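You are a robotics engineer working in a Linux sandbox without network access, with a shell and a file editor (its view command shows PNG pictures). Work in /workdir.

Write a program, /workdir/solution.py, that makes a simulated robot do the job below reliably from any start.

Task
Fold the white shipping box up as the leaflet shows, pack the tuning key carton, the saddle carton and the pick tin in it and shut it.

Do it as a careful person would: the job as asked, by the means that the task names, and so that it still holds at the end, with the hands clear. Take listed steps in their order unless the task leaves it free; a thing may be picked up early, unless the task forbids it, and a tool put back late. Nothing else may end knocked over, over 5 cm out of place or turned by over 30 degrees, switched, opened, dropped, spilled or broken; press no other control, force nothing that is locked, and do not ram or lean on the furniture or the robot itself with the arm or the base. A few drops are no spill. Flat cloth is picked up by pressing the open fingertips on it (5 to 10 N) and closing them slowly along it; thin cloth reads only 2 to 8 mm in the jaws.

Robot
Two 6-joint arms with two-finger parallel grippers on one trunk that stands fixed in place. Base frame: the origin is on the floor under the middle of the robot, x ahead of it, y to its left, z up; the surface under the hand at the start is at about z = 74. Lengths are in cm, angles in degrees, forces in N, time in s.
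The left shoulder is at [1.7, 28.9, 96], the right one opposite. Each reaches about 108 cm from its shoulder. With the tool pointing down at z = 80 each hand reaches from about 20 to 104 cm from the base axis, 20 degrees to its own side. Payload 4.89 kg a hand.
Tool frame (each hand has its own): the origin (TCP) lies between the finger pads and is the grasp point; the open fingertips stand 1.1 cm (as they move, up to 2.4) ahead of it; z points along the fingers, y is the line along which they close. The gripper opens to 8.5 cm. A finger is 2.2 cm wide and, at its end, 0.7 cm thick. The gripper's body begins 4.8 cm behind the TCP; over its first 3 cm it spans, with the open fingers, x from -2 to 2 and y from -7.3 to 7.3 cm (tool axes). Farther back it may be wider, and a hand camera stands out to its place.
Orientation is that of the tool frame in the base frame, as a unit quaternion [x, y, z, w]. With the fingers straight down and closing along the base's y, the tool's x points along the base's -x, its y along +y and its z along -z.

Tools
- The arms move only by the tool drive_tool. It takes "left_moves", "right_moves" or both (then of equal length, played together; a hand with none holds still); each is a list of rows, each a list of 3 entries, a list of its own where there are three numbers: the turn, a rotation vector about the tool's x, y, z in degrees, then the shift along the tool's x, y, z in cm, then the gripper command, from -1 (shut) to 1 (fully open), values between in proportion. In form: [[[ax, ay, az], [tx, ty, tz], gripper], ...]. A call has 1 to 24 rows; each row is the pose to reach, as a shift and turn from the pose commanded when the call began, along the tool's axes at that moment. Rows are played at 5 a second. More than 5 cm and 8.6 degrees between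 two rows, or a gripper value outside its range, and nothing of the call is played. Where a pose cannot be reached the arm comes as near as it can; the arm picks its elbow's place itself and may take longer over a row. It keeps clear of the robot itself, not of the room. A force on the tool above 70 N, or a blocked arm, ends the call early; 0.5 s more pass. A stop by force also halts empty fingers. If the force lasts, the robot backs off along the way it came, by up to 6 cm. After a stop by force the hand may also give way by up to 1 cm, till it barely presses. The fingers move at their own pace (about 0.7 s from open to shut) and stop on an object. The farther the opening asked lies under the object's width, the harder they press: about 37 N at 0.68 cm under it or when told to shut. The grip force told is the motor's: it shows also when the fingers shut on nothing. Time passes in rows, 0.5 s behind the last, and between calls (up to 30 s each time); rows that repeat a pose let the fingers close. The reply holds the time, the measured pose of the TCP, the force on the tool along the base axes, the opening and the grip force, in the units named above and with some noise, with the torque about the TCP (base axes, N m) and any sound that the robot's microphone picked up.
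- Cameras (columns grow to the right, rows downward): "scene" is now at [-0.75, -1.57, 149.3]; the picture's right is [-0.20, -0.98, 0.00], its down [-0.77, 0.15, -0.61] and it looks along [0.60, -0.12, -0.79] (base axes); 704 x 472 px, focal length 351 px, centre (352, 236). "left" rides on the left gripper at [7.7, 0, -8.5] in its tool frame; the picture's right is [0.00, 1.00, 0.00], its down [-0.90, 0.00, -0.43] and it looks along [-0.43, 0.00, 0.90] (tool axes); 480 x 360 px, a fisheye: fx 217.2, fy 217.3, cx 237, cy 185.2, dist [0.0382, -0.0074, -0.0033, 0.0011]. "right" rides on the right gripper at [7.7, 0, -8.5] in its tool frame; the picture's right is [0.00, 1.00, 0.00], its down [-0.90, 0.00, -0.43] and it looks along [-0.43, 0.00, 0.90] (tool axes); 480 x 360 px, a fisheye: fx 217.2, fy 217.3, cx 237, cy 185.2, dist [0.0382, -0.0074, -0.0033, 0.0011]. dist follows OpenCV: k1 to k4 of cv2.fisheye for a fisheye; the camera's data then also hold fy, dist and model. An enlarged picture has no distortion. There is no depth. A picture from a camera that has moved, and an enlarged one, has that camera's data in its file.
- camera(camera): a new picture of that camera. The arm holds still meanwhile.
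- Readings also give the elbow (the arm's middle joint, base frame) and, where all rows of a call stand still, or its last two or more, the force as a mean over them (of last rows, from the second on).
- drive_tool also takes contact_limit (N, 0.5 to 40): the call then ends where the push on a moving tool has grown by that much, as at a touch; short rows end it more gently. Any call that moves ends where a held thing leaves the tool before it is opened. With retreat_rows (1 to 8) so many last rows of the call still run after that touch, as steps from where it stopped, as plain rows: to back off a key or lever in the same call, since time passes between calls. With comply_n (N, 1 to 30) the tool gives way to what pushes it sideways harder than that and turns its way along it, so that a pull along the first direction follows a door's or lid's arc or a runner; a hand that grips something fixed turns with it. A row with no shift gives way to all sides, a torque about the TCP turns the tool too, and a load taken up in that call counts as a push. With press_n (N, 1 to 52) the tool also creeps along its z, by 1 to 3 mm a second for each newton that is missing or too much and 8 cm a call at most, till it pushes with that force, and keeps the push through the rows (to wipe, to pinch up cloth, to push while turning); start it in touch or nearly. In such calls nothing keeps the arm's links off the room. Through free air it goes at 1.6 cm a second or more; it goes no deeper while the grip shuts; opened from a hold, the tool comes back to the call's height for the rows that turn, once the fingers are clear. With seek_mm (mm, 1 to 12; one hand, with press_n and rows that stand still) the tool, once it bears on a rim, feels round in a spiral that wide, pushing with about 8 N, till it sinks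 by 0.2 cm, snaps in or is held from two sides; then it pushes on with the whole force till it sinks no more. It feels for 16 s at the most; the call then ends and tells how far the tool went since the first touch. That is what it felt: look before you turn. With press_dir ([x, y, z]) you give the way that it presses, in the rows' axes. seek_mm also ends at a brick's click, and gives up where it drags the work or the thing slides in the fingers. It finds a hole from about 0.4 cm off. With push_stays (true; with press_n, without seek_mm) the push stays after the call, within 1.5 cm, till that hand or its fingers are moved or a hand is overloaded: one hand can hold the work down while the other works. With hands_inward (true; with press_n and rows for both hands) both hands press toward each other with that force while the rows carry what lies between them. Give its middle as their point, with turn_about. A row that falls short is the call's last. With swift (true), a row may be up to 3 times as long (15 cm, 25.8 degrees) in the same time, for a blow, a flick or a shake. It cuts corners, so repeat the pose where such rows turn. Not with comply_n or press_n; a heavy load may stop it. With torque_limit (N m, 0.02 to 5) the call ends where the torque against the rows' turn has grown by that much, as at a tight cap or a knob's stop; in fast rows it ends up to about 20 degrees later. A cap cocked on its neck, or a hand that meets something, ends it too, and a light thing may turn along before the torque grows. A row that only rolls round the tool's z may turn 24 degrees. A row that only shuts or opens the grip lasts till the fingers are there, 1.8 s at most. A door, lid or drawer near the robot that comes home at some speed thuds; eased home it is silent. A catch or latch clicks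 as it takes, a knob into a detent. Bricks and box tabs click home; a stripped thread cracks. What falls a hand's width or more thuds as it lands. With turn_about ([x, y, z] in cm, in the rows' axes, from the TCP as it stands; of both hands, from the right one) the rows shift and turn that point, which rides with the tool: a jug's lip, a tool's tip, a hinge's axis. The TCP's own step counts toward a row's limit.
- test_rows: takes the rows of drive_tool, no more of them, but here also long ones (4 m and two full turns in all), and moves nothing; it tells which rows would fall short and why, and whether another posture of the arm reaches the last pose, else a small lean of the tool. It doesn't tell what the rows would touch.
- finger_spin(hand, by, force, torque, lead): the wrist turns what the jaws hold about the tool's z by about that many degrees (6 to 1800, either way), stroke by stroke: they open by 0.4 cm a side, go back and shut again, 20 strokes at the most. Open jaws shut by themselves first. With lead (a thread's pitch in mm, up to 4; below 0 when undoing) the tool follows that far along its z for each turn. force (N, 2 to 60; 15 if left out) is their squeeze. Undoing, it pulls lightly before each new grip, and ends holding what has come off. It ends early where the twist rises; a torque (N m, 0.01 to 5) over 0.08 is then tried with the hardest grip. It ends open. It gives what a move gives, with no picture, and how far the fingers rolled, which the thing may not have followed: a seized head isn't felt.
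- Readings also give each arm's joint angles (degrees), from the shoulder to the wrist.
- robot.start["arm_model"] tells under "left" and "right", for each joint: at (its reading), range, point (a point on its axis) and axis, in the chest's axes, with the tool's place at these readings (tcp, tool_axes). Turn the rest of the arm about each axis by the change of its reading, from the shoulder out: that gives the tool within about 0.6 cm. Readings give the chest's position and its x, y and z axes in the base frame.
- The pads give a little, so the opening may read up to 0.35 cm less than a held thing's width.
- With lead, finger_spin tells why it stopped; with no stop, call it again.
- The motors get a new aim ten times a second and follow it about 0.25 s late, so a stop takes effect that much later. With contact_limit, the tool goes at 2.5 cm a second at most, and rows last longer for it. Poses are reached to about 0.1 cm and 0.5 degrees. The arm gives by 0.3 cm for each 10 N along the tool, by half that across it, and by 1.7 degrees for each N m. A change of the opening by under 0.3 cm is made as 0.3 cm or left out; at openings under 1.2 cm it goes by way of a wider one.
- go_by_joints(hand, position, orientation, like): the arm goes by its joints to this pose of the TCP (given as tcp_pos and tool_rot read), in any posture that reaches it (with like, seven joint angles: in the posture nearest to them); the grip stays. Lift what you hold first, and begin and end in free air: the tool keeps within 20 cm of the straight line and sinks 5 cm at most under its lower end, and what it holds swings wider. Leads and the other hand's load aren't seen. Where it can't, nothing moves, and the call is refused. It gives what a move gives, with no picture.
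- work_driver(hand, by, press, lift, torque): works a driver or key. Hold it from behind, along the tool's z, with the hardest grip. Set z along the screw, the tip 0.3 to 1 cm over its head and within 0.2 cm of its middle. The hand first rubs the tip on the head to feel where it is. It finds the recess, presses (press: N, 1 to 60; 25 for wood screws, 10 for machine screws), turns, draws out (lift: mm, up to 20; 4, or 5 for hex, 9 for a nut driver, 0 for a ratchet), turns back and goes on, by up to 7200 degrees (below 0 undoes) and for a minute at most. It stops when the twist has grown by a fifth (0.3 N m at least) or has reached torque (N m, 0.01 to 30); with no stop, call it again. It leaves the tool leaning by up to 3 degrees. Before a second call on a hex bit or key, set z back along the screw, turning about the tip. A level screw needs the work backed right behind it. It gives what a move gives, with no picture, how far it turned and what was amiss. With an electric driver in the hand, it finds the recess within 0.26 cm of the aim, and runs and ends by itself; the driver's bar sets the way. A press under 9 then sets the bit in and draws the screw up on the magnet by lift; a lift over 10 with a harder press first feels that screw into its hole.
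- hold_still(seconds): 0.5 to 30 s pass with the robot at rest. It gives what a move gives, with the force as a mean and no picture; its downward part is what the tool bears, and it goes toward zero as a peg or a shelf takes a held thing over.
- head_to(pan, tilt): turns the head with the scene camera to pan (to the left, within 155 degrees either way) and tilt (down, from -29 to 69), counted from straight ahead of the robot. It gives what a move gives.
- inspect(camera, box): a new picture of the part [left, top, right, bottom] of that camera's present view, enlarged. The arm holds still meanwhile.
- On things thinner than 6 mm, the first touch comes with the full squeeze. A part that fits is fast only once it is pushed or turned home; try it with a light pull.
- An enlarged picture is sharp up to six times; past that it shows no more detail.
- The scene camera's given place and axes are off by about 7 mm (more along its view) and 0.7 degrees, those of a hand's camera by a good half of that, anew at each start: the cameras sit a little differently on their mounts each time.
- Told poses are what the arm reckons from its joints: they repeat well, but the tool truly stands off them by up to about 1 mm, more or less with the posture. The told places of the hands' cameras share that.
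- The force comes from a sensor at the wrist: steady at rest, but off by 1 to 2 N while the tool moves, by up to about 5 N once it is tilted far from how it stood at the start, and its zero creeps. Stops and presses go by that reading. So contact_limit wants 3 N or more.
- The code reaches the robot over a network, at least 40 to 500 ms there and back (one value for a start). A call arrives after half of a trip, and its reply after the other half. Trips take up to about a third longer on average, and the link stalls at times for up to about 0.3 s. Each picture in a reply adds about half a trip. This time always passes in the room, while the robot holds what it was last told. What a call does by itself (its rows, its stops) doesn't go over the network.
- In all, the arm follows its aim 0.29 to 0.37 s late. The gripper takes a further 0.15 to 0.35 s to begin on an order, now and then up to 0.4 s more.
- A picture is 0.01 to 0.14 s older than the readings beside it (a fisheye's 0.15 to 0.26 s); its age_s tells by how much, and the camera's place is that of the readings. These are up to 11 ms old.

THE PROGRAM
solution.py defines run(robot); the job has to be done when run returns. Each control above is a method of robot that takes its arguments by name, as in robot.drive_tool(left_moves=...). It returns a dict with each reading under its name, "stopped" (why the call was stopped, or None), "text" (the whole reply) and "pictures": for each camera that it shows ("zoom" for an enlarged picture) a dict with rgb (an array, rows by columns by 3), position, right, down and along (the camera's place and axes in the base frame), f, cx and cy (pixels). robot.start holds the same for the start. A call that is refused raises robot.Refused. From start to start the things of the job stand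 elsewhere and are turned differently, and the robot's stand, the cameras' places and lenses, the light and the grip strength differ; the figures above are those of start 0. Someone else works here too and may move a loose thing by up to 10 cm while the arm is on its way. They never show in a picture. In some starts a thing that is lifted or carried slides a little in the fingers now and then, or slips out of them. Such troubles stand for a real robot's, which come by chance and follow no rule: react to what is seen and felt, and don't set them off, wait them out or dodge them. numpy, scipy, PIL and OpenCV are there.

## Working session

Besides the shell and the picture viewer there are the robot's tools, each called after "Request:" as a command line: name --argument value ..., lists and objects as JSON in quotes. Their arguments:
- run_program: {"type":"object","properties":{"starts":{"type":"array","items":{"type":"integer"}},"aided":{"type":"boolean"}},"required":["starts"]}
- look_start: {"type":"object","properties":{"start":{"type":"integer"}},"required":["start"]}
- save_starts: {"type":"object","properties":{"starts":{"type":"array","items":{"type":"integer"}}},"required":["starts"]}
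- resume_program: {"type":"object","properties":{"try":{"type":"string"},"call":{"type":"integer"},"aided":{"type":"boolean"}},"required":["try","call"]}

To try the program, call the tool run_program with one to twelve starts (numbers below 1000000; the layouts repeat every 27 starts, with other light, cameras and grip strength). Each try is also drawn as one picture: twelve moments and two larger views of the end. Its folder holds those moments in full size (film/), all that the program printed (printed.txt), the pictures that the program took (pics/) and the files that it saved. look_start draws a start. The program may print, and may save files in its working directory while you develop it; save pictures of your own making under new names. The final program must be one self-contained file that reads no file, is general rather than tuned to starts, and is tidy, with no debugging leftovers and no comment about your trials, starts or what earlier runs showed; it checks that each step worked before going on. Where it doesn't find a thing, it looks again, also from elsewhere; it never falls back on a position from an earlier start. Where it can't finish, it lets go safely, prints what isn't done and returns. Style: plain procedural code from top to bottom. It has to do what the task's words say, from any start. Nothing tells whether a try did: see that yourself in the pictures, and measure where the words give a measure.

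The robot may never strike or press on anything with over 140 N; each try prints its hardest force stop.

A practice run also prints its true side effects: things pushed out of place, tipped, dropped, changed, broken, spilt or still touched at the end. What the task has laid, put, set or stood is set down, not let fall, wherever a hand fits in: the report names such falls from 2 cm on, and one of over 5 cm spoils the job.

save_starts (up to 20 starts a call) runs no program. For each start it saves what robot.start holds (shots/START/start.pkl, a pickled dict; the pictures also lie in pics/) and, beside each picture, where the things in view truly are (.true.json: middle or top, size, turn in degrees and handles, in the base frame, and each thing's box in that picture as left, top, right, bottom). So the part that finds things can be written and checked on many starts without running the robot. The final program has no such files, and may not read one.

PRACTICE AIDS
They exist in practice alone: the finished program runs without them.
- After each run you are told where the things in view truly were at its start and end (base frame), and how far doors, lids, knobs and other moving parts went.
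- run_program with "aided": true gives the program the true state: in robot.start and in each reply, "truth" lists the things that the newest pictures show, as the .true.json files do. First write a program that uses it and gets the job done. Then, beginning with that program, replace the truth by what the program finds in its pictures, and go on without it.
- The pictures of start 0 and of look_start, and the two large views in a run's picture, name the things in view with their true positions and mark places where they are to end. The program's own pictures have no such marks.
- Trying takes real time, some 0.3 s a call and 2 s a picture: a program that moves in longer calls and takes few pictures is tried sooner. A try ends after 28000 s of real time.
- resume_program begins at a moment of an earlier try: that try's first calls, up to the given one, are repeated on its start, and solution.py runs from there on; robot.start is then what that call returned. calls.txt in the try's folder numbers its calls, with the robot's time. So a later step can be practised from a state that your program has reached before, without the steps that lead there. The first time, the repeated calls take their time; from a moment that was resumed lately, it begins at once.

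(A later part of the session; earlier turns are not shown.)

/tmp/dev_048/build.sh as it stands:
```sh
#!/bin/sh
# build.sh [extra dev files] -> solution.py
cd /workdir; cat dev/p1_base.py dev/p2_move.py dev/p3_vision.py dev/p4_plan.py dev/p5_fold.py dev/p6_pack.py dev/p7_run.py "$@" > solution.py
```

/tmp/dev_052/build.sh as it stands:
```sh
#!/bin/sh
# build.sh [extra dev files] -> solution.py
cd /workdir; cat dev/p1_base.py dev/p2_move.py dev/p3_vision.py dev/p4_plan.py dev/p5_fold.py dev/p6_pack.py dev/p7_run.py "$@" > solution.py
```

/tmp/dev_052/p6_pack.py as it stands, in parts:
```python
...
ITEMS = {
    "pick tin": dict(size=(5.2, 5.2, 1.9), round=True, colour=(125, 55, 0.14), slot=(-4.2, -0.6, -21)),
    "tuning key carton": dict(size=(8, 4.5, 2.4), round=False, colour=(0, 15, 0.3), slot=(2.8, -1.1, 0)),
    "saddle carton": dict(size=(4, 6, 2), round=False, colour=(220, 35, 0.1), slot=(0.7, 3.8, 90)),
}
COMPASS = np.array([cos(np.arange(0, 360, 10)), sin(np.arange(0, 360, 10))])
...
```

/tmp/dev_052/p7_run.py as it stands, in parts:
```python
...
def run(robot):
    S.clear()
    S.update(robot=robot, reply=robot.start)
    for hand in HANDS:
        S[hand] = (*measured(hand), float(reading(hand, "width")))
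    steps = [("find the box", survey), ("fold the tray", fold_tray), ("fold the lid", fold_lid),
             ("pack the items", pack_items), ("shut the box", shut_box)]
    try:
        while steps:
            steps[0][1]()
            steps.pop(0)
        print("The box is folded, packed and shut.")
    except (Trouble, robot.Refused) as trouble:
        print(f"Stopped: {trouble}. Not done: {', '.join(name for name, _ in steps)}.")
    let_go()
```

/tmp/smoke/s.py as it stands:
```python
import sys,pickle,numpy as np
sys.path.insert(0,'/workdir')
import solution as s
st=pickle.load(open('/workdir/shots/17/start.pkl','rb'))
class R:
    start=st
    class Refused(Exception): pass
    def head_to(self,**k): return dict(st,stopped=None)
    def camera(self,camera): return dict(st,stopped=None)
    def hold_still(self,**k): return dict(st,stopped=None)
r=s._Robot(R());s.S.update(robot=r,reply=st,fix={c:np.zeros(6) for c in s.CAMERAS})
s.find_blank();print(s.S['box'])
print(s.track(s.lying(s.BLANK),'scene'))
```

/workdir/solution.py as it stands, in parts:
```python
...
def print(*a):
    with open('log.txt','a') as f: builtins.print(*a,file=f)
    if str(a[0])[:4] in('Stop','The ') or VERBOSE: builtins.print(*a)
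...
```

```bash
cd /workdir && cp solution.py /tmp/sol_054.py && python3 - <<'E'
import glob,re,collections,numpy as np
st=collections.defaultdict(list)
for f in sorted(glob.glob('runs/054_*/log.txt')):
    for l in open(f):
        if l.startswith('TRACK'):
            p=l.split();fits=[tuple(map(float,x.split('/'))) for x in p[3:]]
            a,b=fits[-2:]
            ch=b if b[1]>1.25*a[1] else a
            st[p[2]].append((*ch,len(fits),f[9:17],p[1]))
for k,v in st.items():
    a=np.array([x[:4] for x in v])
    print(f'{k:16s} n={len(v):3d} moved max {a[:,0].max():.1f} matched min {a[:,1].min():.0f} med {np.median(a[:,1]):.0f} sup min {a[:,2].min():.0f} allcam {np.mean(a[:,3]>2):.2f}', 'margin min',min((x[1]-20-4*min(x[0],5),x[4],x[5]) for x in v))
E
grep -h -E "False|packed" runs/054_*/log.txt | cut -c1-130 | head -70
```

```text
push_blank       n= 86 moved max 2.7 matched min 319 med 522 sup min 100 allcam 0.05 margin min (299.0, 'start108', '[69]')
approach         n= 60 moved max 0.4 matched min 68 med 149 sup min 17 allcam 0.00 margin min (47.6, 'start130', '[463]')
hold_floor       n= 48 moved max 0.3 matched min 73 med 118 sup min 19 allcam 0.00 margin min (53.0, 'start126', '[173]')
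fold_side        n= 48 moved max 0.4 matched min 106 med 161 sup min 25 allcam 1.00 margin min (85.2, 'start116', '[154]')
fold_ears        n= 24 moved max 0.3 matched min 68 med 83 sup min 24 allcam 0.00 margin min (47.2, 'start118', '[209]')
fold_front       n= 24 moved max 0.3 matched min 89 med 98 sup min 22 allcam 0.00 margin min (68.6, 'start131', '[214]')
fold_lid         n= 24 moved max 0.4 matched min 49 med 68 sup min 10 allcam 0.00 margin min (27.4, 'start118', '[272]')
put_in_box       n= 36 moved max 0.2 matched min 63 med 95 sup min 28 allcam 0.00 margin min (42.6, 'start116', '[359]')
pack             n= 36 moved max 0.2 matched min 88 med 117 sup min 31 allcam 0.00 margin min (67.6, 'start110', '[514]')
tuck_flap        n= 13 moved max 0.3 matched min 61 med 65 sup min 27 allcam 0.00 margin min (40.6, 'start116', '[474]')
is_shut          n= 12 moved max 0.2 matched min 81 med 110 sup min 35 allcam 0.00 margin min (60.2, 'start110', '[545]')
[389] t=671 packed pick tin [-4.09 -0.61  1.3 ] 28 0
[430] t=722 packed tuning key carton [ 2.89 -1.12  1.5 ] 0 0
[471] t=777 packed saddle carton [0.53 4.   1.3 ] 0 0
The box is folded, packed and shut.
[414] t=697 packed pick tin [-4.25 -0.7   1.3 ] 61 0
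[455] t=744 packed tuning key carton [ 2.68 -1.17  1.5 ] -1 0
[514] t=825 packed saddle carton [0.67 3.97 1.3 ] 0 0
The box is folded, packed and shut.
[375] t=657 packed pick tin [-4.24 -0.57  1.3 ] -49 0
[416] t=706 packed tuning key carton [ 2.75 -1.16  1.5 ] 0 0
[458] t=762 packed saddle carton [0.57 3.97 1.3 ] 0 0
The box is folded, packed and shut.
[344] t=594 packed pick tin [-4.12 -0.45  1.3 ] 65 0
[385] t=646 packed tuning key carton [ 2.68 -1.04  1.5 ] 0 0
[426] t=698 packed saddle carton [0.81 4.1  1.3 ] 0 0
The box is folded, packed and shut.
[330] t=628 packed pick tin [-4.41 -0.55  1.3 ] 33 0
[371] t=686 packed tuning key carton [ 2.79 -1.07  1.5 ] 0 0
[426] t=765 packed saddle carton [0.64 3.81 1.3 ] 0 0
The box is folded, packed and shut.
[343] t=575 packed pick tin [-4.01 -0.73  1.3 ] -35 0
[384] t=621 packed tuning key carton [ 2.69 -1.09  1.5 ] 0 0
[425] t=672 packed saddle carton [0.71 3.92 1.3 ] 0 0
The box is folded, packed and shut.
[154] t=250 folding a back ear('right', -1, 1): False 0.22 left back ear=82 right front ear=-28 left front ear=-32
[336] t=606 packed pick tin [-4.47 -0.5   1.3 ] -33 0
[377] t=661 packed tuning key carton [ 2.92 -1.01  1.5 ] 0 0
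[419] t=716 packed saddle carton [0.84 3.93 1.3 ] -1 0
The box is folded, packed and shut.
[364] t=634 packed pick tin [-4.24 -0.68  1.3 ] 46 0
[405] t=685 packed tuning key carton [ 2.66 -1.1   1.5 ] 0 0
[447] t=742 packed saddle carton [0.63 4.02 1.3 ] 0 0
The box is folded, packed and shut.
[376] t=785 packed pick tin [-4.19 -0.55  1.3 ] 85 0
[417] t=849 packed tuning key carton [ 2.7  -1.07  1.5 ] 0 0
[459] t=920 packed saddle carton [0.75 4.15 1.3 ] 0 0
The box is folded, packed and shut.
[347] t=580 packed pick tin [-4.24 -0.71  1.3 ] 67 0
[388] t=629 packed tuning key carton [ 2.61 -1.09  1.5 ] 0 0
[447] t=708 packed saddle carton [0.63 3.94 1.3 ] 0 0
The box is folded, packed and shut.
[379] t=643 packed pick tin [-4.13 -0.62  1.3 ] 71 0
[420] t=692 packed tuning key carton [ 2.67 -1.06  1.5 ] 0 0
[478] t=767 packed saddle carton [0.76 3.68 1.3 ] -1 0
The box is folded, packed and shut.
[343] t=607 packed pick tin [-4.54 -0.6   1.3 ] -52 0
[397] t=671 packed tuning key carton [ 2.56 -1.13  1.5 ] 1 0
[457] t=756 packed saddle carton [0.74 3.84 1.3 ] 0 0
The box is folded, packed and shut.
```

```bash
cd /workdir && grep -E "  \[[0-9]+\] track" runs/054_*/log.txt | cut -c10-200 | sed 's/\/log.txt//' | head -60; grep -h -E "^    \[" runs/054_*/log.txt | sed -E 's/^ +\[[0-9]+\] //; s/row [0-9]+//; s/[0-9.]+ N//g' | cut -c1-170 | sort | uniq -c | sort -rn | head -30
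```

```text
start108:  [161] track ('left', 'right') [ 53.87 -21.   163.98] moved 0.41 err [-0.03  0.1  -0.02] sup 49 ['fold_side:735']
start118:  [117] track ('left', 'right') [ 52.2  -12.98 164.03] moved 0.40 err [0.   0.02 0.03] sup 40 ['fold_side:735']
     11  heard: click, click fold_tray:1392>click_tabs:853>press:241
      5 stopped in  (left hand): the held thing left the tool; the commanded pose is now the fold_tray:1391>fold_front:835
      4 stopped in  (right hand): the held thing left the tool; the commanded pose is now the fold_lid:1005>lift_off:247
      2 stopped in  (left hand): the held thing left the tool; the commanded pose is now the  fold_tray:1390>fold_ears:790>lift_off:247
      1 stopped in  (right hand): the force on the tool changed by as much as was asked; the shut_box:1402>shut_lid:1506>shut_lid:1355>tuck_flap:1343
      1 stopped in  (left hand): the held thing left the tool; the commanded pose is now the  pack_items:1398>pack:1497>pack:1289>put_in_box:1233>carry:1147
      1  heard: click, click fold_tray:1391>fold_front:836
```

```bash
cd /workdir && grep -v TRACK runs/054_start110/log.txt | tail -32 | cut -c1-220; cat runs/054_start110/calls.txt | sed -n 468,490p | cut -c1-200; grep -h "fold_front\|click_tabs" runs/054_*/log.txt | grep -v TRACK | cut -c1-80 | sort | uniq -c | sort -rn | head -3; grep -h "tabs home" runs/054_*/log.txt | cut -c1-200
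```

```text
    [270]  heard: click, click fold_tray:1392>click_tabs:853>press:241
[273] t=459 pressing the tabs home(): True  inner wall=93 wall top=86 front wall=90
[282] t=474 gripping the front wall(): True  inner wall=94 wall top=87 front wall=90 left side=90 right side=90
[302] t=520 raising the lid(): True  lid=1 lid flap=1 back wall=40
[314] t=550 folding a wing(1,): True  right lid wing=89 lid=-1 lid flap=-7
[326] t=579 folding a wing(-1,): True  lid flap=-7 left lid wing=90
[334] t=602 folding the flap(): True  right lid wing=89 lid=1 lid flap=53 left lid wing=90
  [341] see pic scene [78.1 11.9 10.5]  [-0. -0.] z 74.9 t 0
  [344] see pic left [78.2 11.9 10.1]  [0.1 0. ] z 74.9 t 0
  [355] in hand [ 0.36 -0.83  6.71] w=5.17 f=19.6
    [356] stopped in row 4 (left hand): the held thing left the tool; the commanded pose is now the  pack_items:1398>pack:1497>pack:1289>put_in_box:1233>carry:1147
  [360] see pic left [ 78.4  11.8 -76. ]  [0.  0.2] z 75.0 t 0
  [363] see pic left [78.4 11.6 20.1]  [ 0. -0.] z 75.0 t 0
  [377] see pic left [68.6 11.  49.7]  [0. 0.] z 75.0 t 0
  [380] see pic left [68.6 11.  40. ]  [-0.  0.] z 75.0 t 0
  [391] in hand [ 0.19 -0.51  4.56] w=5.11 f=20.2
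  [394] in hand [ 0.34 -0.95  6.72] w=5.11 f=20.6
  [404] in hand [ 0.1  -0.38  4.06] w=5.11 f=20.4
  [411] see pic left [ 58.1 -16.5 -49.9]  [ 0. -0.] z 75.3 t 0
[414] t=697 packed pick tin [-4.25 -0.7   1.3 ] 61 0
  [418] see tun scene [51.3 11.7 19.4]  [ 0.2 -0.1] z 75.2 t 0
  [421] see tun left [51.1 11.8 17.2]  [-0. -0.] z 75.2 t 0
  [452] see tun left [ 51.2 -15.8  -3. ]  [0. 0.] z 75.5 t 0
[455] t=744 packed tuning key carton [ 2.68 -1.17  1.5 ] -1 0
  [459] see sad scene [ 83.4   0.9 -37.1] NOTFLAT [-0.7  0.3] z 75.0 t 0
  [462] see sad left [84.1  0.6 -5.1]  [0. 0.] z 75.0 t 0
  [476] fetch [84.14  0.61 -5.13] -> [76.    4.   -6.45]
  [480] see sad left [75.9  4.1 -6.8]  [-0.  0.] z 75.0 t 0
  [511] see sad left [ 53.  -20.9  88. ]  [0.  0.1] z 75.3 t 0
[514] t=825 packed saddle carton [0.67 3.97 1.3 ] 0 0
[546] t=901 shut True None right lid wing=89 lid=92 lid flap=88 back wall=88 left lid wing=89
The box is folded, packed and shut.
468 761.7 s camera
469 762.7 s drive_tool
470 766.7 s drive_tool
471 769.5 s drive_tool
472 770.6 s drive_tool
473 772.4 s drive_tool
474 774.3 s drive_tool
475 776.5 s drive_tool
476 779.6 s drive_tool
477 780.9 s drive_tool
478 782.4 s drive_tool
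479 783.5 s hold_still
480 783.6 s camera
481 785.6 s drive_tool
482 786.7 s hold_still
483 786.8 s camera
484 788.1 s drive_tool
485 789.2 s hold_still
486 789.3 s camera
487 790.2 s drive_tool
488 793.3 s drive_tool
489 795.5 s drive_tool
490 796.5 s hold_still
      1     [280]  heard: click, click fold_tray:1392>click_tabs:853>press:241
      1     [271]  heard: click, click fold_tray:1392>click_tabs:853>press:241
      1     [270]  heard: click, click fold_tray:1392>click_tabs:853>press:241
[283] t=464 pressing the tabs home(): True  inner wall=89 front wall=90 wall top=90
[273] t=459 pressing the tabs home(): True  inner wall=93 wall top=86 front wall=90
[251] t=422 pressing the tabs home(): True  inner wall=91 wall top=88 front wall=90
[239] t=399 pressing the tabs home(): True  front wall=90 wall top=88 inner wall=91
[224] t=410 pressing the tabs home(): True  inner wall=92 wall top=87 front wall=90
[220] t=354 pressing the tabs home(): True  front wall=90 wall top=86 inner wall=93
[230] t=402 pressing the tabs home(): True  inner wall=91 wall top=88 front wall=90
[241] t=403 pressing the tabs home(): True  inner wall=90 wall top=89 front wall=90
[271] t=545 pressing the tabs home(): True  inner wall=91 wall top=88 front wall=90
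[242] t=383 pressing the tabs home(): True  front wall=90 wall top=92 inner wall=88
[274] t=440 pressing the tabs home(): True  front wall=90 inner wall=91 wall top=89
[238] t=403 pressing the tabs home(): True  front wall=90 wall top=88 inner wall=91
```

View /workdir/runs/054_start110/film.png

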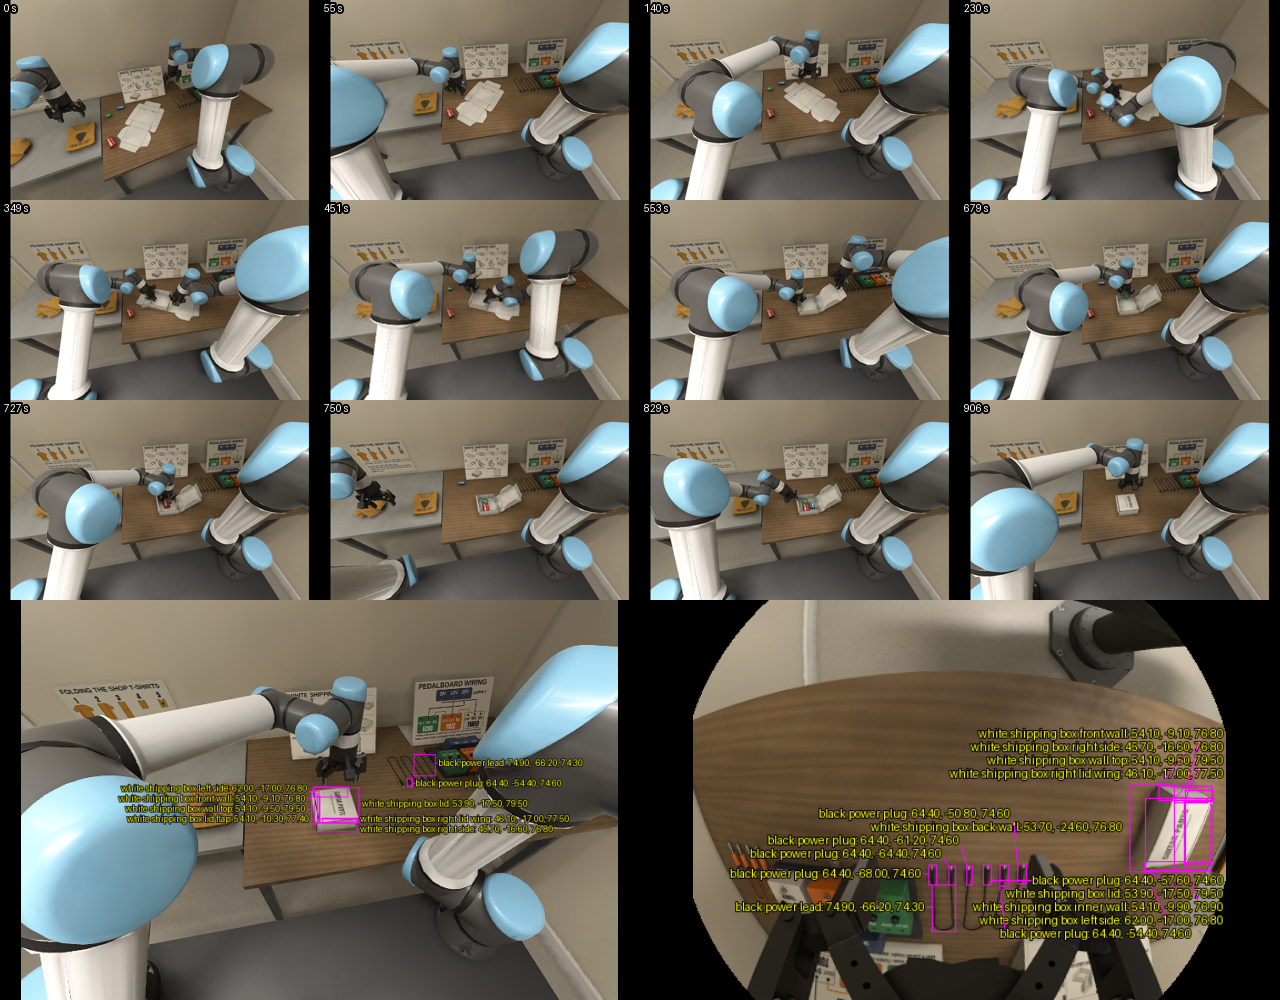

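```bash
cd /workdir && cp -r dev /tmp/dev_054 && python3 - <<'E'
p='dev/p6_pack.py';s=open(p).read()
tin='''    "pick tin": dict(size=(5.2, 5.2, 1.9), round=True, colour=(125, 55, 0.14), slot=(-4.2, -0.6, -21)),\n'''
s=s.replace(tin,'')
sad='''slot=(0.7, 3.8, 90)),\n'''
s=s.replace(sad,sad.replace('0.7, 3.8','0.8, 3.8')+tin.replace('-4.2, -0.6, -21','-4.25, -0.4, 5'))
open(p,'w').write(s)
p='dev/p7_run.py';s=open(p).read()
s=s.replace("    except (Trouble, robot.Refused) as trouble:\n        print(f\"Stopped","    except (Trouble, robot.Refused, ValueError, cv2.error) as trouble:\n        print(f\"Stopped")
open(p,'w').write(s)
E
sed -n 1,14p dev/p6_pack.py; tail -8 dev/p7_run.py; dev/build.sh dev/hook.py; cd /tmp/smoke && python3 s.py; cd /workdir
```

```text
# ---------------------------------------------------------------- packing

# size: along the pads, between the pads, height. colour: hue, its tolerance and
# the least saturation. slot: (u, v, turn) in the box, chosen so that the
# fingers clear the walls and the items before, and the wings and flap go in.
ITEMS = {
    "tuning key carton": dict(size=(8, 4.5, 2.4), round=False, colour=(0, 15, 0.3), slot=(2.8, -1.1, 0)),
    "saddle carton": dict(size=(4, 6, 2), round=False, colour=(220, 35, 0.1), slot=(0.8, 3.8, 90)),
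    "pick tin": dict(size=(5.2, 5.2, 1.9), round=True, colour=(125, 55, 0.14), slot=(-4.25, -0.4, 5)),
}
COMPASS = np.array([cos(np.arange(0, 360, 10)), sin(np.arange(0, 360, 10))])
GRIP_HEIGHT = 0.7


    try:
        while steps:
            steps[0][1]()
            steps.pop(0)
        print("The box is folded, packed and shut.")
    except (Trouble, robot.Refused, ValueError, cv2.error) as trouble:
        print(f"Stopped: {trouble}. Not done: {', '.join(name for name, _ in steps)}.")
    let_go()
[ 53.36  -9.74 192.16]
0.01759513209771521
```

```bash
cd /workdir && sed -i 's/-4.25, -0.4, 5/-4.25, -0.6, 5/' dev/p6_pack.py && dev/build.sh dev/hook.py && grep -n "slot=" solution.py && python3 -c "import ast;ast.parse(open('solution.py').read())"
```

```text
1026:    "tuning key carton": dict(size=(8, 4.5, 2.4), round=False, colour=(0, 15, 0.3), slot=(2.8, -1.1, 0)),
1027:    "saddle carton": dict(size=(4, 6, 2), round=False, colour=(220, 35, 0.1), slot=(0.8, 3.8, 90)),
1028:    "pick tin": dict(size=(5.2, 5.2, 1.9), round=True, colour=(125, 55, 0.14), slot=(-4.25, -0.6, 5)),
```

Request:
run_program --starts '[163,165,167,168,169,171,173,174,175,176,177,166]' --aided true

```text
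start 163: the program ran to its end; ended at 851 s after 462 calls; force stops 0; side effects: none; picture: runs/055_start163/film.png
truly, at the start (base frame, cm): white shipping box middle [58.8, -9.7, 74.1], turned 172.0 degrees; tuning key carton middle [43.0, 4.2, 75.2], turned 114.0 degrees; white shipping box inside top [58.8, -9.9, 74.3], turned 172.0 degrees; saddle carton middle [67.4, 16.8, 75.0], turned 165.0 degrees; pick tin middle [78.7, 15.8, 74.9], turned -1.0 degrees; folded yellow t-shirt middle [55.2, 35.5, 77.1], turned -89.0 degrees; folded yellow t-shirt middle [55.5, 35.9, 75.0], turned -91.0 degrees; white shipping box back wall middle [57.5, -19.9, 74.1], turned to -0.0 degrees (shut 90.0, open 0.0); white shipping box inner wall middle [61.0, 6.4, 74.1], turned to -0.0 degrees (shut 90.0, open 0.0); white shipping box right back ear middle [46.8, -18.4, 74.1], turned to 0.0 degrees (shut 90.0, open 0.0); white shipping box right side middle [48.1, -8.3, 74.1], turned to -0.0 degrees (shut 90.0, open 0.0); white shipping box lid middle [56.2, -29.6, 74.1], turned to 0.0 degrees (shut 90.0, open 0.0); white shipping box right lid wing middle [46.5, -28.7, 74.1], turned to 0.0 degrees (shut 90.0, open 0.0); white shipping box wall top middle [60.6, 3.5, 74.1], turned to -0.0 degrees (shut 90.0, open 0.0); white shipping box left back ear middle [68.2, -21.3, 74.1], turned to 0.0 degrees (shut 90.0, open 0.0); white shipping box left front ear middle [70.9, -1.0, 74.1], turned to -0.0 degrees (shut 90.0, open 0.0)
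truly, at the end (base frame, cm): white shipping box lid middle [54.0, -17.8, 79.6], turned to 91.1 degrees (shut 90.0, open 0.0); white shipping box right lid wing middle [46.2, -17.2, 77.6], turned to 89.4 degrees (shut 90.0, open 0.0); white shipping box wall top middle [54.2, -9.7, 79.5], turned to 88.7 degrees (shut 90.0, open 0.0); white shipping box right side middle [45.8, -16.8, 76.8], turned to 89.4 degrees (shut 90.0, open 0.0); white shipping box lid flap middle [54.2, -10.5, 77.6], turned to 88.4 degrees (shut 90.0, open 0.0); white shipping box inner wall middle [54.2, -10.1, 76.8], turned to 90.5 degrees (shut 90.0, open 0.0); white shipping box front wall middle [54.2, -9.4, 76.8], turned to 89.5 degrees (shut 90.0, open 0.0); white shipping box back wall middle [53.8, -24.8, 76.8], turned to 87.5 degrees (shut 90.0, open 0.0); white shipping box left side middle [62.2, -17.3, 76.8], turned to 89.4 degrees (shut 90.0, open 0.0); black power plug middle [54.4, -63.0, 74.6], turned -90.0 degrees; black power plug middle [54.4, -59.4, 74.6], turned -90.0 degrees; black power plug middle [54.4, -56.2, 74.6], turned -90.0 degrees; black power plug middle [54.4, -52.6, 74.6], turned -90.0 degrees; black power plug middle [54.4, -49.4, 74.6], turned -90.0 degrees; black power plug middle [54.4, -45.8, 74.6], turned -90.0 degrees; black power lead middle [64.9, -61.2, 74.3]
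truly, parts that move: white shipping box back wall turns from 90 (shut) to 0 (open) degrees: -0 at the start, -0 to 90.5 on the way, 87.5 at the end; white shipping box inner wall turns from 90 (shut) to 0 (open) degrees: -0 at the start, -0 to 108.9 on the way, 90.5 at the end; white shipping box right back ear turns from 90 (shut) to 0 (open) degrees: 0 at the start, -48.2 to 145.1 on the way, 89.4 at the end; white shipping box right side turns from 90 (shut) to 0 (open) degrees: -0 at the start, -0 to 151.8 on the way, 89.4 at the end; white shipping box lid turns from 90 (shut) to 0 (open) degrees: 0 at the start, -2 to 91.1 on the way, 91.1 at the end; white shipping box right lid wing turns from 90 (shut) to 0 (open) degrees: 0 at the start, 0 to 151.2 on the way, 89.4 at the end; white shipping box wall top turns from 90 (shut) to 0 (open) degrees: -0 at the start, -0 to 98 on the way, 88.7 at the end; white shipping box left back ear turns from 90 (shut) to 0 (open) degrees: 0 at the start, -48.8 to 144.7 on the way, 89.4 at the end
The box is folded, packed and shut.

start 165: the program ran to its end; ended at 821 s after 501 calls; force stops 0; side effects: none; picture: runs/055_start165/film.png
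truly, at the start (base frame, cm): white shipping box middle [73.6, -12.7, 74.1], turned 167.0 degrees; tuning key carton middle [62.0, 7.0, 75.2], turned 110.0 degrees; white shipping box inside top [73.6, -12.9, 74.3], turned 167.0 degrees; saddle carton middle [82.4, 14.7, 75.0], turned 3.0 degrees; pick tin middle [92.1, 7.6, 74.9], turned 133.0 degrees; white shipping box lid middle [69.2, -32.4, 74.1], turned to 0.0 degrees (shut 90.0, open 0.0); white shipping box lid flap middle [67.2, -41.5, 74.1], turned to 0.0 degrees (shut 90.0, open 0.0); white shipping box left lid wing middle [78.6, -34.8, 74.1], turned to 0.0 degrees (shut 90.0, open 0.0); folded yellow t-shirt middle [70.2, 30.6, 77.1], turned -89.0 degrees; white shipping box right lid wing middle [59.7, -30.6, 74.1], turned to 0.0 degrees (shut 90.0, open 0.0); white shipping box back wall middle [71.4, -22.8, 74.1], turned to -0.0 degrees (shut 90.0, open 0.0); black power plug middle [69.4, -50.8, 74.6], turned -90.0 degrees; white shipping box left back ear middle [81.9, -25.1, 74.1], turned to 0.0 degrees (shut 90.0, open 0.0); folded yellow t-shirt middle [70.5, 31.0, 75.0], turned -91.0 degrees; black power plug middle [69.4, -54.4, 74.6], turned -90.0 degrees; white shipping box right back ear middle [60.8, -20.4, 74.1], turned to 0.0 degrees (shut 90.0, open 0.0)
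truly, at the end (base frame, cm): white shipping box lid middle [54.0, -17.8, 79.8], turned to 89.7 degrees (shut 90.0, open 0.0); white shipping box right lid wing middle [46.3, -17.1, 77.8], turned to 88.9 degrees (shut 90.0, open 0.0); white shipping box wall top middle [54.2, -9.7, 79.5], turned to 87.9 degrees (shut 90.0, open 0.0); white shipping box right side middle [45.8, -16.8, 76.8], turned to 89.8 degrees (shut 90.0, open 0.0); white shipping box lid flap middle [54.2, -10.5, 78.0], turned to 89.5 degrees (shut 90.0, open 0.0); white shipping box inner wall middle [54.2, -10.1, 76.9], turned to 91.3 degrees (shut 90.0, open 0.0); white shipping box back wall middle [53.8, -24.8, 76.8], turned to 87.4 degrees (shut 90.0, open 0.0); white shipping box front wall middle [54.2, -9.4, 76.8], turned to 89.5 degrees (shut 90.0, open 0.0); white shipping box left side middle [62.2, -17.3, 76.8], turned to 89.6 degrees (shut 90.0, open 0.0); black power plug middle [69.5, -64.4, 74.6], turned -90.0 degrees; black power plug middle [69.5, -61.2, 74.6], turned -90.0 degrees; black power plug middle [69.5, -68.0, 74.6], turned -90.0 degrees; black power plug middle [69.5, -57.6, 74.6], turned -90.0 degrees; black power plug middle [69.4, -54.4, 74.6], turned -90.0 degrees; black power plug middle [69.4, -50.8, 74.6], turned -90.0 degrees
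truly, parts that move: white shipping box lid turns from 90 (shut) to 0 (open) degrees: 0 at the start, -1 to 89.7 on the way, 89.7 at the end; white shipping box lid flap turns from 90 (shut) to 0 (open) degrees: 0 at the start, -29.1 to 98.7 on the way, 89.5 at the end; white shipping box left lid wing turns from 90 (shut) to 0 (open) degrees: 0 at the start, 0 to 150.8 on the way, 88.9 at the end; white shipping box right lid wing turns from 90 (shut) to 0 (open) degrees: 0 at the start, 0 to 150.7 on the way, 88.9 at the end; white shipping box back wall turns from 90 (shut) to 0 (open) degrees: -0 at the start, -0 to 90.5 on the way, 87.4 at the end; white shipping box left back ear turns from 90 (shut) to 0 (open) degrees: 0 at the start, -60.8 to 146.2 on the way, 89.4 at the end; white shipping box right back ear turns from 90 (shut) to 0 (open) degrees: 0 at the start, -47 to 147.2 on the way, 89.5 at the end; white shipping box right front ear turns from 90 (shut) to 0 (open) degrees: -0 at the start, -47 to 148.2 on the way, 89.6 at the end
The box is folded, packed and shut.

start 167: the program ran to its end; ended at 919 s after 515 calls; force stops 0; side effects: none; picture: runs/055_start167/film.png
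truly, at the start (base frame, cm): white shipping box middle [59.5, -7.2, 74.1], turned 117.0 degrees; tuning key carton middle [61.8, 20.5, 75.2], turned 5.0 degrees; white shipping box inside top [59.4, -7.3, 74.3], turned 117.0 degrees; saddle carton middle [77.5, 16.8, 75.0], turned -30.0 degrees; pick tin middle [76.2, 26.7, 74.9], turned -115.0 degrees; white shipping box back wall middle [50.4, -11.9, 74.1], turned to -0.0 degrees (shut 90.0, open 0.0); white shipping box left back ear middle [55.4, -21.5, 74.1], turned to 0.0 degrees (shut 90.0, open 0.0); white shipping box left side middle [64.5, -16.8, 74.1], turned to -0.0 degrees (shut 90.0, open 0.0); white shipping box right back ear middle [45.5, -2.3, 74.1], turned to 0.0 degrees (shut 90.0, open 0.0); white shipping box right side middle [54.6, 2.4, 74.1], turned to -0.0 degrees (shut 90.0, open 0.0); white shipping box lid middle [41.7, -16.4, 74.1], turned to 0.0 degrees (shut 90.0, open 0.0); white shipping box front wall middle [68.7, -2.5, 74.1], turned to -0.0 degrees (shut 90.0, open 0.0); folded yellow t-shirt middle [55.2, 40.5, 77.1], turned -89.0 degrees; white shipping box left lid wing middle [45.8, -25.2, 74.1], turned to 0.0 degrees (shut 90.0, open 0.0); white shipping box right lid wing middle [36.9, -8.0, 74.1], turned to 0.0 degrees (shut 90.0, open 0.0); white shipping box left front ear middle [73.6, -12.1, 74.1], turned to -0.0 degrees (shut 90.0, open 0.0)
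truly, at the end (base frame, cm): white shipping box lid middle [54.0, -17.6, 79.6], turned to 91.2 degrees (shut 90.0, open 0.0); white shipping box right lid wing middle [46.3, -17.1, 77.6], turned to 89.0 degrees (shut 90.0, open 0.0); white shipping box wall top middle [54.2, -9.6, 79.5], turned to 87.8 degrees (shut 90.0, open 0.0); white shipping box right side middle [45.8, -16.7, 76.8], turned to 89.6 degrees (shut 90.0, open 0.0); white shipping box lid flap middle [54.2, -10.4, 77.6], turned to 88.3 degrees (shut 90.0, open 0.0); white shipping box inner wall middle [54.2, -9.9, 76.9], turned to 91.4 degrees (shut 90.0, open 0.0); white shipping box front wall middle [54.2, -9.2, 76.8], turned to 89.5 degrees (shut 90.0, open 0.0); white shipping box back wall middle [53.8, -24.7, 76.8], turned to 87.5 degrees (shut 90.0, open 0.0); white shipping box left side middle [62.1, -17.1, 76.8], turned to 90.1 degrees (shut 90.0, open 0.0); black power plug middle [54.4, -58.0, 74.6], turned -90.0 degrees; black power plug middle [54.4, -54.4, 74.6], turned -90.0 degrees; black power plug middle [54.4, -51.2, 74.6], turned -90.0 degrees; black power plug middle [54.4, -47.6, 74.6], turned -90.0 degrees; black power plug middle [54.4, -40.8, 74.6], turned -90.0 degrees; black power plug middle [54.4, -44.4, 74.6], turned -90.0 degrees; black power lead middle [64.9, -56.2, 74.3]
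truly, parts that move: white shipping box back wall turns from 90 (shut) to 0 (open) degrees: -0 at the start, -0 to 90.5 on the way, 87.5 at the end; white shipping box left back ear turns from 90 (shut) to 0 (open) degrees: 0 at the start, -54.1 to 147.9 on the way, 89.5 at the end; white shipping box left side turns from 90 (shut) to 0 (open) degrees: -0 at the start, -0 to 153.4 on the way, 90.1 at the end; white shipping box right back ear turns from 90 (shut) to 0 (open) degrees: 0 at the start, -54.7 to 146 on the way, 89.5 at the end; white shipping box right side turns from 90 (shut) to 0 (open) degrees: -0 at the start, -0 to 153.6 on the way, 89.6 at the end; white shipping box lid turns from 90 (shut) to 0 (open) degrees: 0 at the start, -1.7 to 91.2 on the way, 91.2 at the end; white shipping box front wall turns from 90 (shut) to 0 (open) degrees: -0 at the start, -0 to 90.5 on the way, 89.5 at the end; white shipping box left lid wing turns from 90 (shut) to 0 (open) degrees: 0 at the start, 0 to 150.5 on the way, 89 at the end
The box is folded, packed and shut.

start 168: the program ran to its end; ended at 998 s after 513 calls; force stops 0; side effects: none; picture: runs/055_start168/film.png
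truly, at the start (base frame, cm): white shipping box middle [59.1, -12.6, 74.1], turned 106.0 degrees; tuning key carton middle [62.5, 9.3, 75.2], turned 98.0 degrees; white shipping box inside top [58.9, -12.7, 74.3], turned 106.0 degrees; saddle carton middle [70.4, 9.3, 75.0], turned 173.0 degrees; pick tin middle [82.8, 3.4, 74.9], turned 80.0 degrees; white shipping box left back ear middle [52.3, -25.9, 74.1], turned to 0.0 degrees (shut 90.0, open 0.0); white shipping box left side middle [62.1, -23.0, 74.1], turned to -0.0 degrees (shut 90.0, open 0.0); white shipping box back wall middle [49.2, -15.5, 74.1], turned to -0.0 degrees (shut 90.0, open 0.0); white shipping box left lid wing middle [42.2, -27.7, 74.1], turned to 0.0 degrees (shut 90.0, open 0.0); white shipping box lid middle [39.8, -18.3, 74.1], turned to -0.0 degrees (shut 90.0, open 0.0); white shipping box left front ear middle [72.0, -20.1, 74.1], turned to -0.0 degrees (shut 90.0, open 0.0); folded yellow t-shirt middle [70.2, 30.5, 77.1], turned -89.0 degrees; white shipping box front wall middle [69.0, -9.7, 74.1], turned to -0.0 degrees (shut 90.0, open 0.0); white shipping box right back ear middle [46.2, -5.2, 74.1], turned to 0.0 degrees (shut 90.0, open 0.0); white shipping box right side middle [56.0, -2.3, 74.1], turned to -0.0 degrees (shut 90.0, open 0.0); white shipping box wall top middle [71.9, -8.9, 74.1], turned to -0.0 degrees (shut 90.0, open 0.0)
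truly, at the end (base frame, cm): white shipping box lid middle [53.9, -17.6, 79.8], turned to 90.0 degrees (shut 90.0, open 0.0); white shipping box right lid wing middle [46.3, -16.9, 77.8], turned to 89.8 degrees (shut 90.0, open 0.0); white shipping box wall top middle [54.3, -9.5, 79.5], turned to 86.9 degrees (shut 90.0, open 0.0); white shipping box right side middle [45.8, -16.5, 76.8], turned to 90.2 degrees (shut 90.0, open 0.0); white shipping box lid flap middle [54.3, -10.4, 77.9], turned to 89.3 degrees (shut 90.0, open 0.0); white shipping box inner wall middle [54.3, -9.9, 76.9], turned to 92.4 degrees (shut 90.0, open 0.0); white shipping box front wall middle [54.3, -9.2, 76.8], turned to 89.5 degrees (shut 90.0, open 0.0); white shipping box back wall middle [53.6, -24.7, 76.8], turned to 87.4 degrees (shut 90.0, open 0.0); white shipping box left side middle [62.1, -17.2, 76.8], turned to 90.1 degrees (shut 90.0, open 0.0); black power plug middle [69.4, -64.4, 74.6], turned -90.0 degrees; black power plug middle [69.4, -61.2, 74.6], turned -90.0 degrees; black power plug middle [69.4, -68.0, 74.6], turned -90.0 degrees; black power plug middle [69.4, -57.6, 74.6], turned -90.0 degrees; black power plug middle [69.4, -54.4, 74.6], turned -90.0 degrees; black power plug middle [69.4, -50.8, 74.6], turned -90.0 degrees
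truly, parts that move: white shipping box left back ear turns from 90 (shut) to 0 (open) degrees: 0 at the start, -42.9 to 147.1 on the way, 89.5 at the end; white shipping box left side turns from 90 (shut) to 0 (open) degrees: -0 at the start, -0 to 150.4 on the way, 90.1 at the end; white shipping box back wall turns from 90 (shut) to 0 (open) degrees: -0 at the start, -0.2 to 90.5 on the way, 87.4 at the end; white shipping box left lid wing turns from 90 (shut) to 0 (open) degrees: 0 at the start, 0 to 151.2 on the way, 89.5 at the end; white shipping box lid turns from 90 (shut) to 0 (open) degrees: -0 at the start, -2.8 to 90 on the way, 90 at the end; white shipping box left front ear turns from 90 (shut) to 0 (open) degrees: -0 at the start, -42.9 to 145.9 on the way, 89.6 at the end; white shipping box front wall turns from 90 (shut) to 0 (open) degrees: -0 at the start, -0 to 90.5 on the way, 89.5 at the end; white shipping box right back ear turns from 90 (shut) to 0 (open) degrees: 0 at the start, -47.4 to 147.7 on the way, 89.5 at the end
The box is folded, packed and shut.

start 169: the program ran to its end; ended at 805 s after 458 calls; force stops 0; side effects: none; picture: runs/055_start169/film.png
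truly, at the start (base frame, cm): white shipping box middle [60.6, -22.8, 74.1], turned -174.0 degrees; tuning key carton middle [49.1, -1.2, 75.2], turned -155.0 degrees; white shipping box inside top [60.6, -23.0, 74.3], turned -174.0 degrees; saddle carton middle [62.8, 2.1, 75.0], turned -17.0 degrees; pick tin middle [73.2, -0.6, 74.9], turned 91.0 degrees; folded yellow t-shirt middle [55.2, 20.5, 77.1], turned -89.0 degrees; folded yellow t-shirt middle [55.5, 21.0, 75.0], turned -91.0 degrees; white shipping box right back ear middle [50.9, -34.1, 74.1], turned to 0.0 degrees (shut 90.0, open 0.0); white shipping box back wall middle [61.7, -33.1, 74.1], turned to -0.0 degrees (shut 90.0, open 0.0); white shipping box right side middle [49.9, -23.9, 74.1], turned to -0.0 degrees (shut 90.0, open 0.0); white shipping box right lid wing middle [53.1, -44.2, 74.1], turned to 0.0 degrees (shut 90.0, open 0.0); white shipping box lid middle [62.7, -42.8, 74.1], turned to 0.0 degrees (shut 90.0, open 0.0); white shipping box inner wall middle [58.9, -6.6, 74.1], turned to -0.0 degrees (shut 90.0, open 0.0); white shipping box right front ear middle [48.8, -13.7, 74.1], turned to -0.0 degrees (shut 90.0, open 0.0); white shipping box left back ear middle [72.4, -31.9, 74.1], turned to 0.0 degrees (shut 90.0, open 0.0); white shipping box wall top middle [59.2, -9.6, 74.1], turned to -0.0 degrees (shut 90.0, open 0.0)
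truly, at the end (base frame, cm): white shipping box lid middle [53.9, -17.5, 79.7], turned to 90.2 degrees (shut 90.0, open 0.0); white shipping box right lid wing middle [46.1, -16.8, 77.7], turned to 88.9 degrees (shut 90.0, open 0.0); white shipping box wall top middle [54.1, -9.4, 79.5], turned to 86.0 degrees (shut 90.0, open 0.0); white shipping box right side middle [45.7, -16.5, 76.8], turned to 89.8 degrees (shut 90.0, open 0.0); white shipping box lid flap middle [54.1, -10.2, 77.8], turned to 89.1 degrees (shut 90.0, open 0.0); white shipping box inner wall middle [54.1, -9.8, 76.9], turned to 93.2 degrees (shut 90.0, open 0.0); white shipping box back wall middle [53.7, -24.5, 76.8], turned to 87.4 degrees (shut 90.0, open 0.0); white shipping box front wall middle [54.1, -9.1, 76.8], turned to 89.5 degrees (shut 90.0, open 0.0); white shipping box left side middle [62.0, -17.0, 76.8], turned to 90.0 degrees (shut 90.0, open 0.0); black power plug middle [54.5, -64.4, 74.6], turned -90.0 degrees; black power plug middle [54.5, -60.8, 74.6], turned -90.0 degrees; black power plug middle [54.5, -67.6, 74.6], turned -90.0 degrees; black power plug middle [54.5, -71.2, 74.6], turned -90.0 degrees; black power plug middle [54.5, -74.4, 74.6], turned -90.0 degrees; black power plug middle [54.5, -78.0, 74.6], turned -90.0 degrees; black power lead middle [65.0, -62.6, 74.3]
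truly, parts that move: white shipping box right back ear turns from 90 (shut) to 0 (open) degrees: 0 at the start, -49.2 to 146.5 on the way, 89.5 at the end; white shipping box back wall turns from 90 (shut) to 0 (open) degrees: -0 at the start, -0 to 90.5 on the way, 87.4 at the end; white shipping box right side turns from 90 (shut) to 0 (open) degrees: -0 at the start, -0 to 152 on the way, 89.8 at the end; white shipping box right lid wing turns from 90 (shut) to 0 (open) degrees: 0 at the start, 0 to 149.9 on the way, 88.9 at the end; white shipping box lid turns from 90 (shut) to 0 (open) degrees: 0 at the start, -2.3 to 90.2 on the way, 90.2 at the end; white shipping box inner wall turns from 90 (shut) to 0 (open) degrees: -0 at the start, -0 to 109.1 on the way, 93.2 at the end; white shipping box right front ear turns from 90 (shut) to 0 (open) degrees: -0 at the start, -49.2 to 146.3 on the way, 89.6 at the end; white shipping box left back ear turns from 90 (shut) to 0 (open) degrees: 0 at the start, -50 to 147.2 on the way, 89.5 at the end
The box is folded, packed and shut.

start 171: the program ran to its end; ended at 953 s after 481 calls; force stops 0; side effects: none; picture: runs/055_start171/film.png
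truly, at the start (base frame, cm): white shipping box middle [68.1, -19.3, 74.1], turned 138.0 degrees; tuning key carton middle [63.8, 5.4, 75.2], turned -51.0 degrees; white shipping box inside top [68.0, -19.4, 74.3], turned 138.0 degrees; saddle carton middle [75.4, 6.6, 75.0], turned 55.0 degrees; pick tin middle [88.9, 0.3, 74.9], turned 179.0 degrees; white shipping box left back ear middle [69.3, -34.2, 74.1], turned to 0.0 degrees (shut 90.0, open 0.0); white shipping box left lid wing middle [61.8, -41.1, 74.1], turned to 0.0 degrees (shut 90.0, open 0.0); folded yellow t-shirt middle [70.2, 25.5, 77.1], turned -89.0 degrees; black power plug middle [69.4, -55.8, 74.6], turned -90.0 degrees; folded yellow t-shirt middle [70.5, 25.9, 75.0], turned -91.0 degrees; white shipping box lid middle [54.7, -34.4, 74.1], turned to 0.0 degrees (shut 90.0, open 0.0); white shipping box back wall middle [61.2, -27.0, 74.1], turned to -0.0 degrees (shut 90.0, open 0.0); white shipping box left side middle [76.2, -26.5, 74.1], turned to -0.0 degrees (shut 90.0, open 0.0); black power plug middle [69.4, -59.4, 74.6], turned -90.0 degrees; white shipping box right front ear middle [66.8, -4.5, 74.1], turned to -0.0 degrees (shut 90.0, open 0.0); white shipping box lid flap middle [48.5, -41.4, 74.1], turned to 0.0 degrees (shut 90.0, open 0.0)
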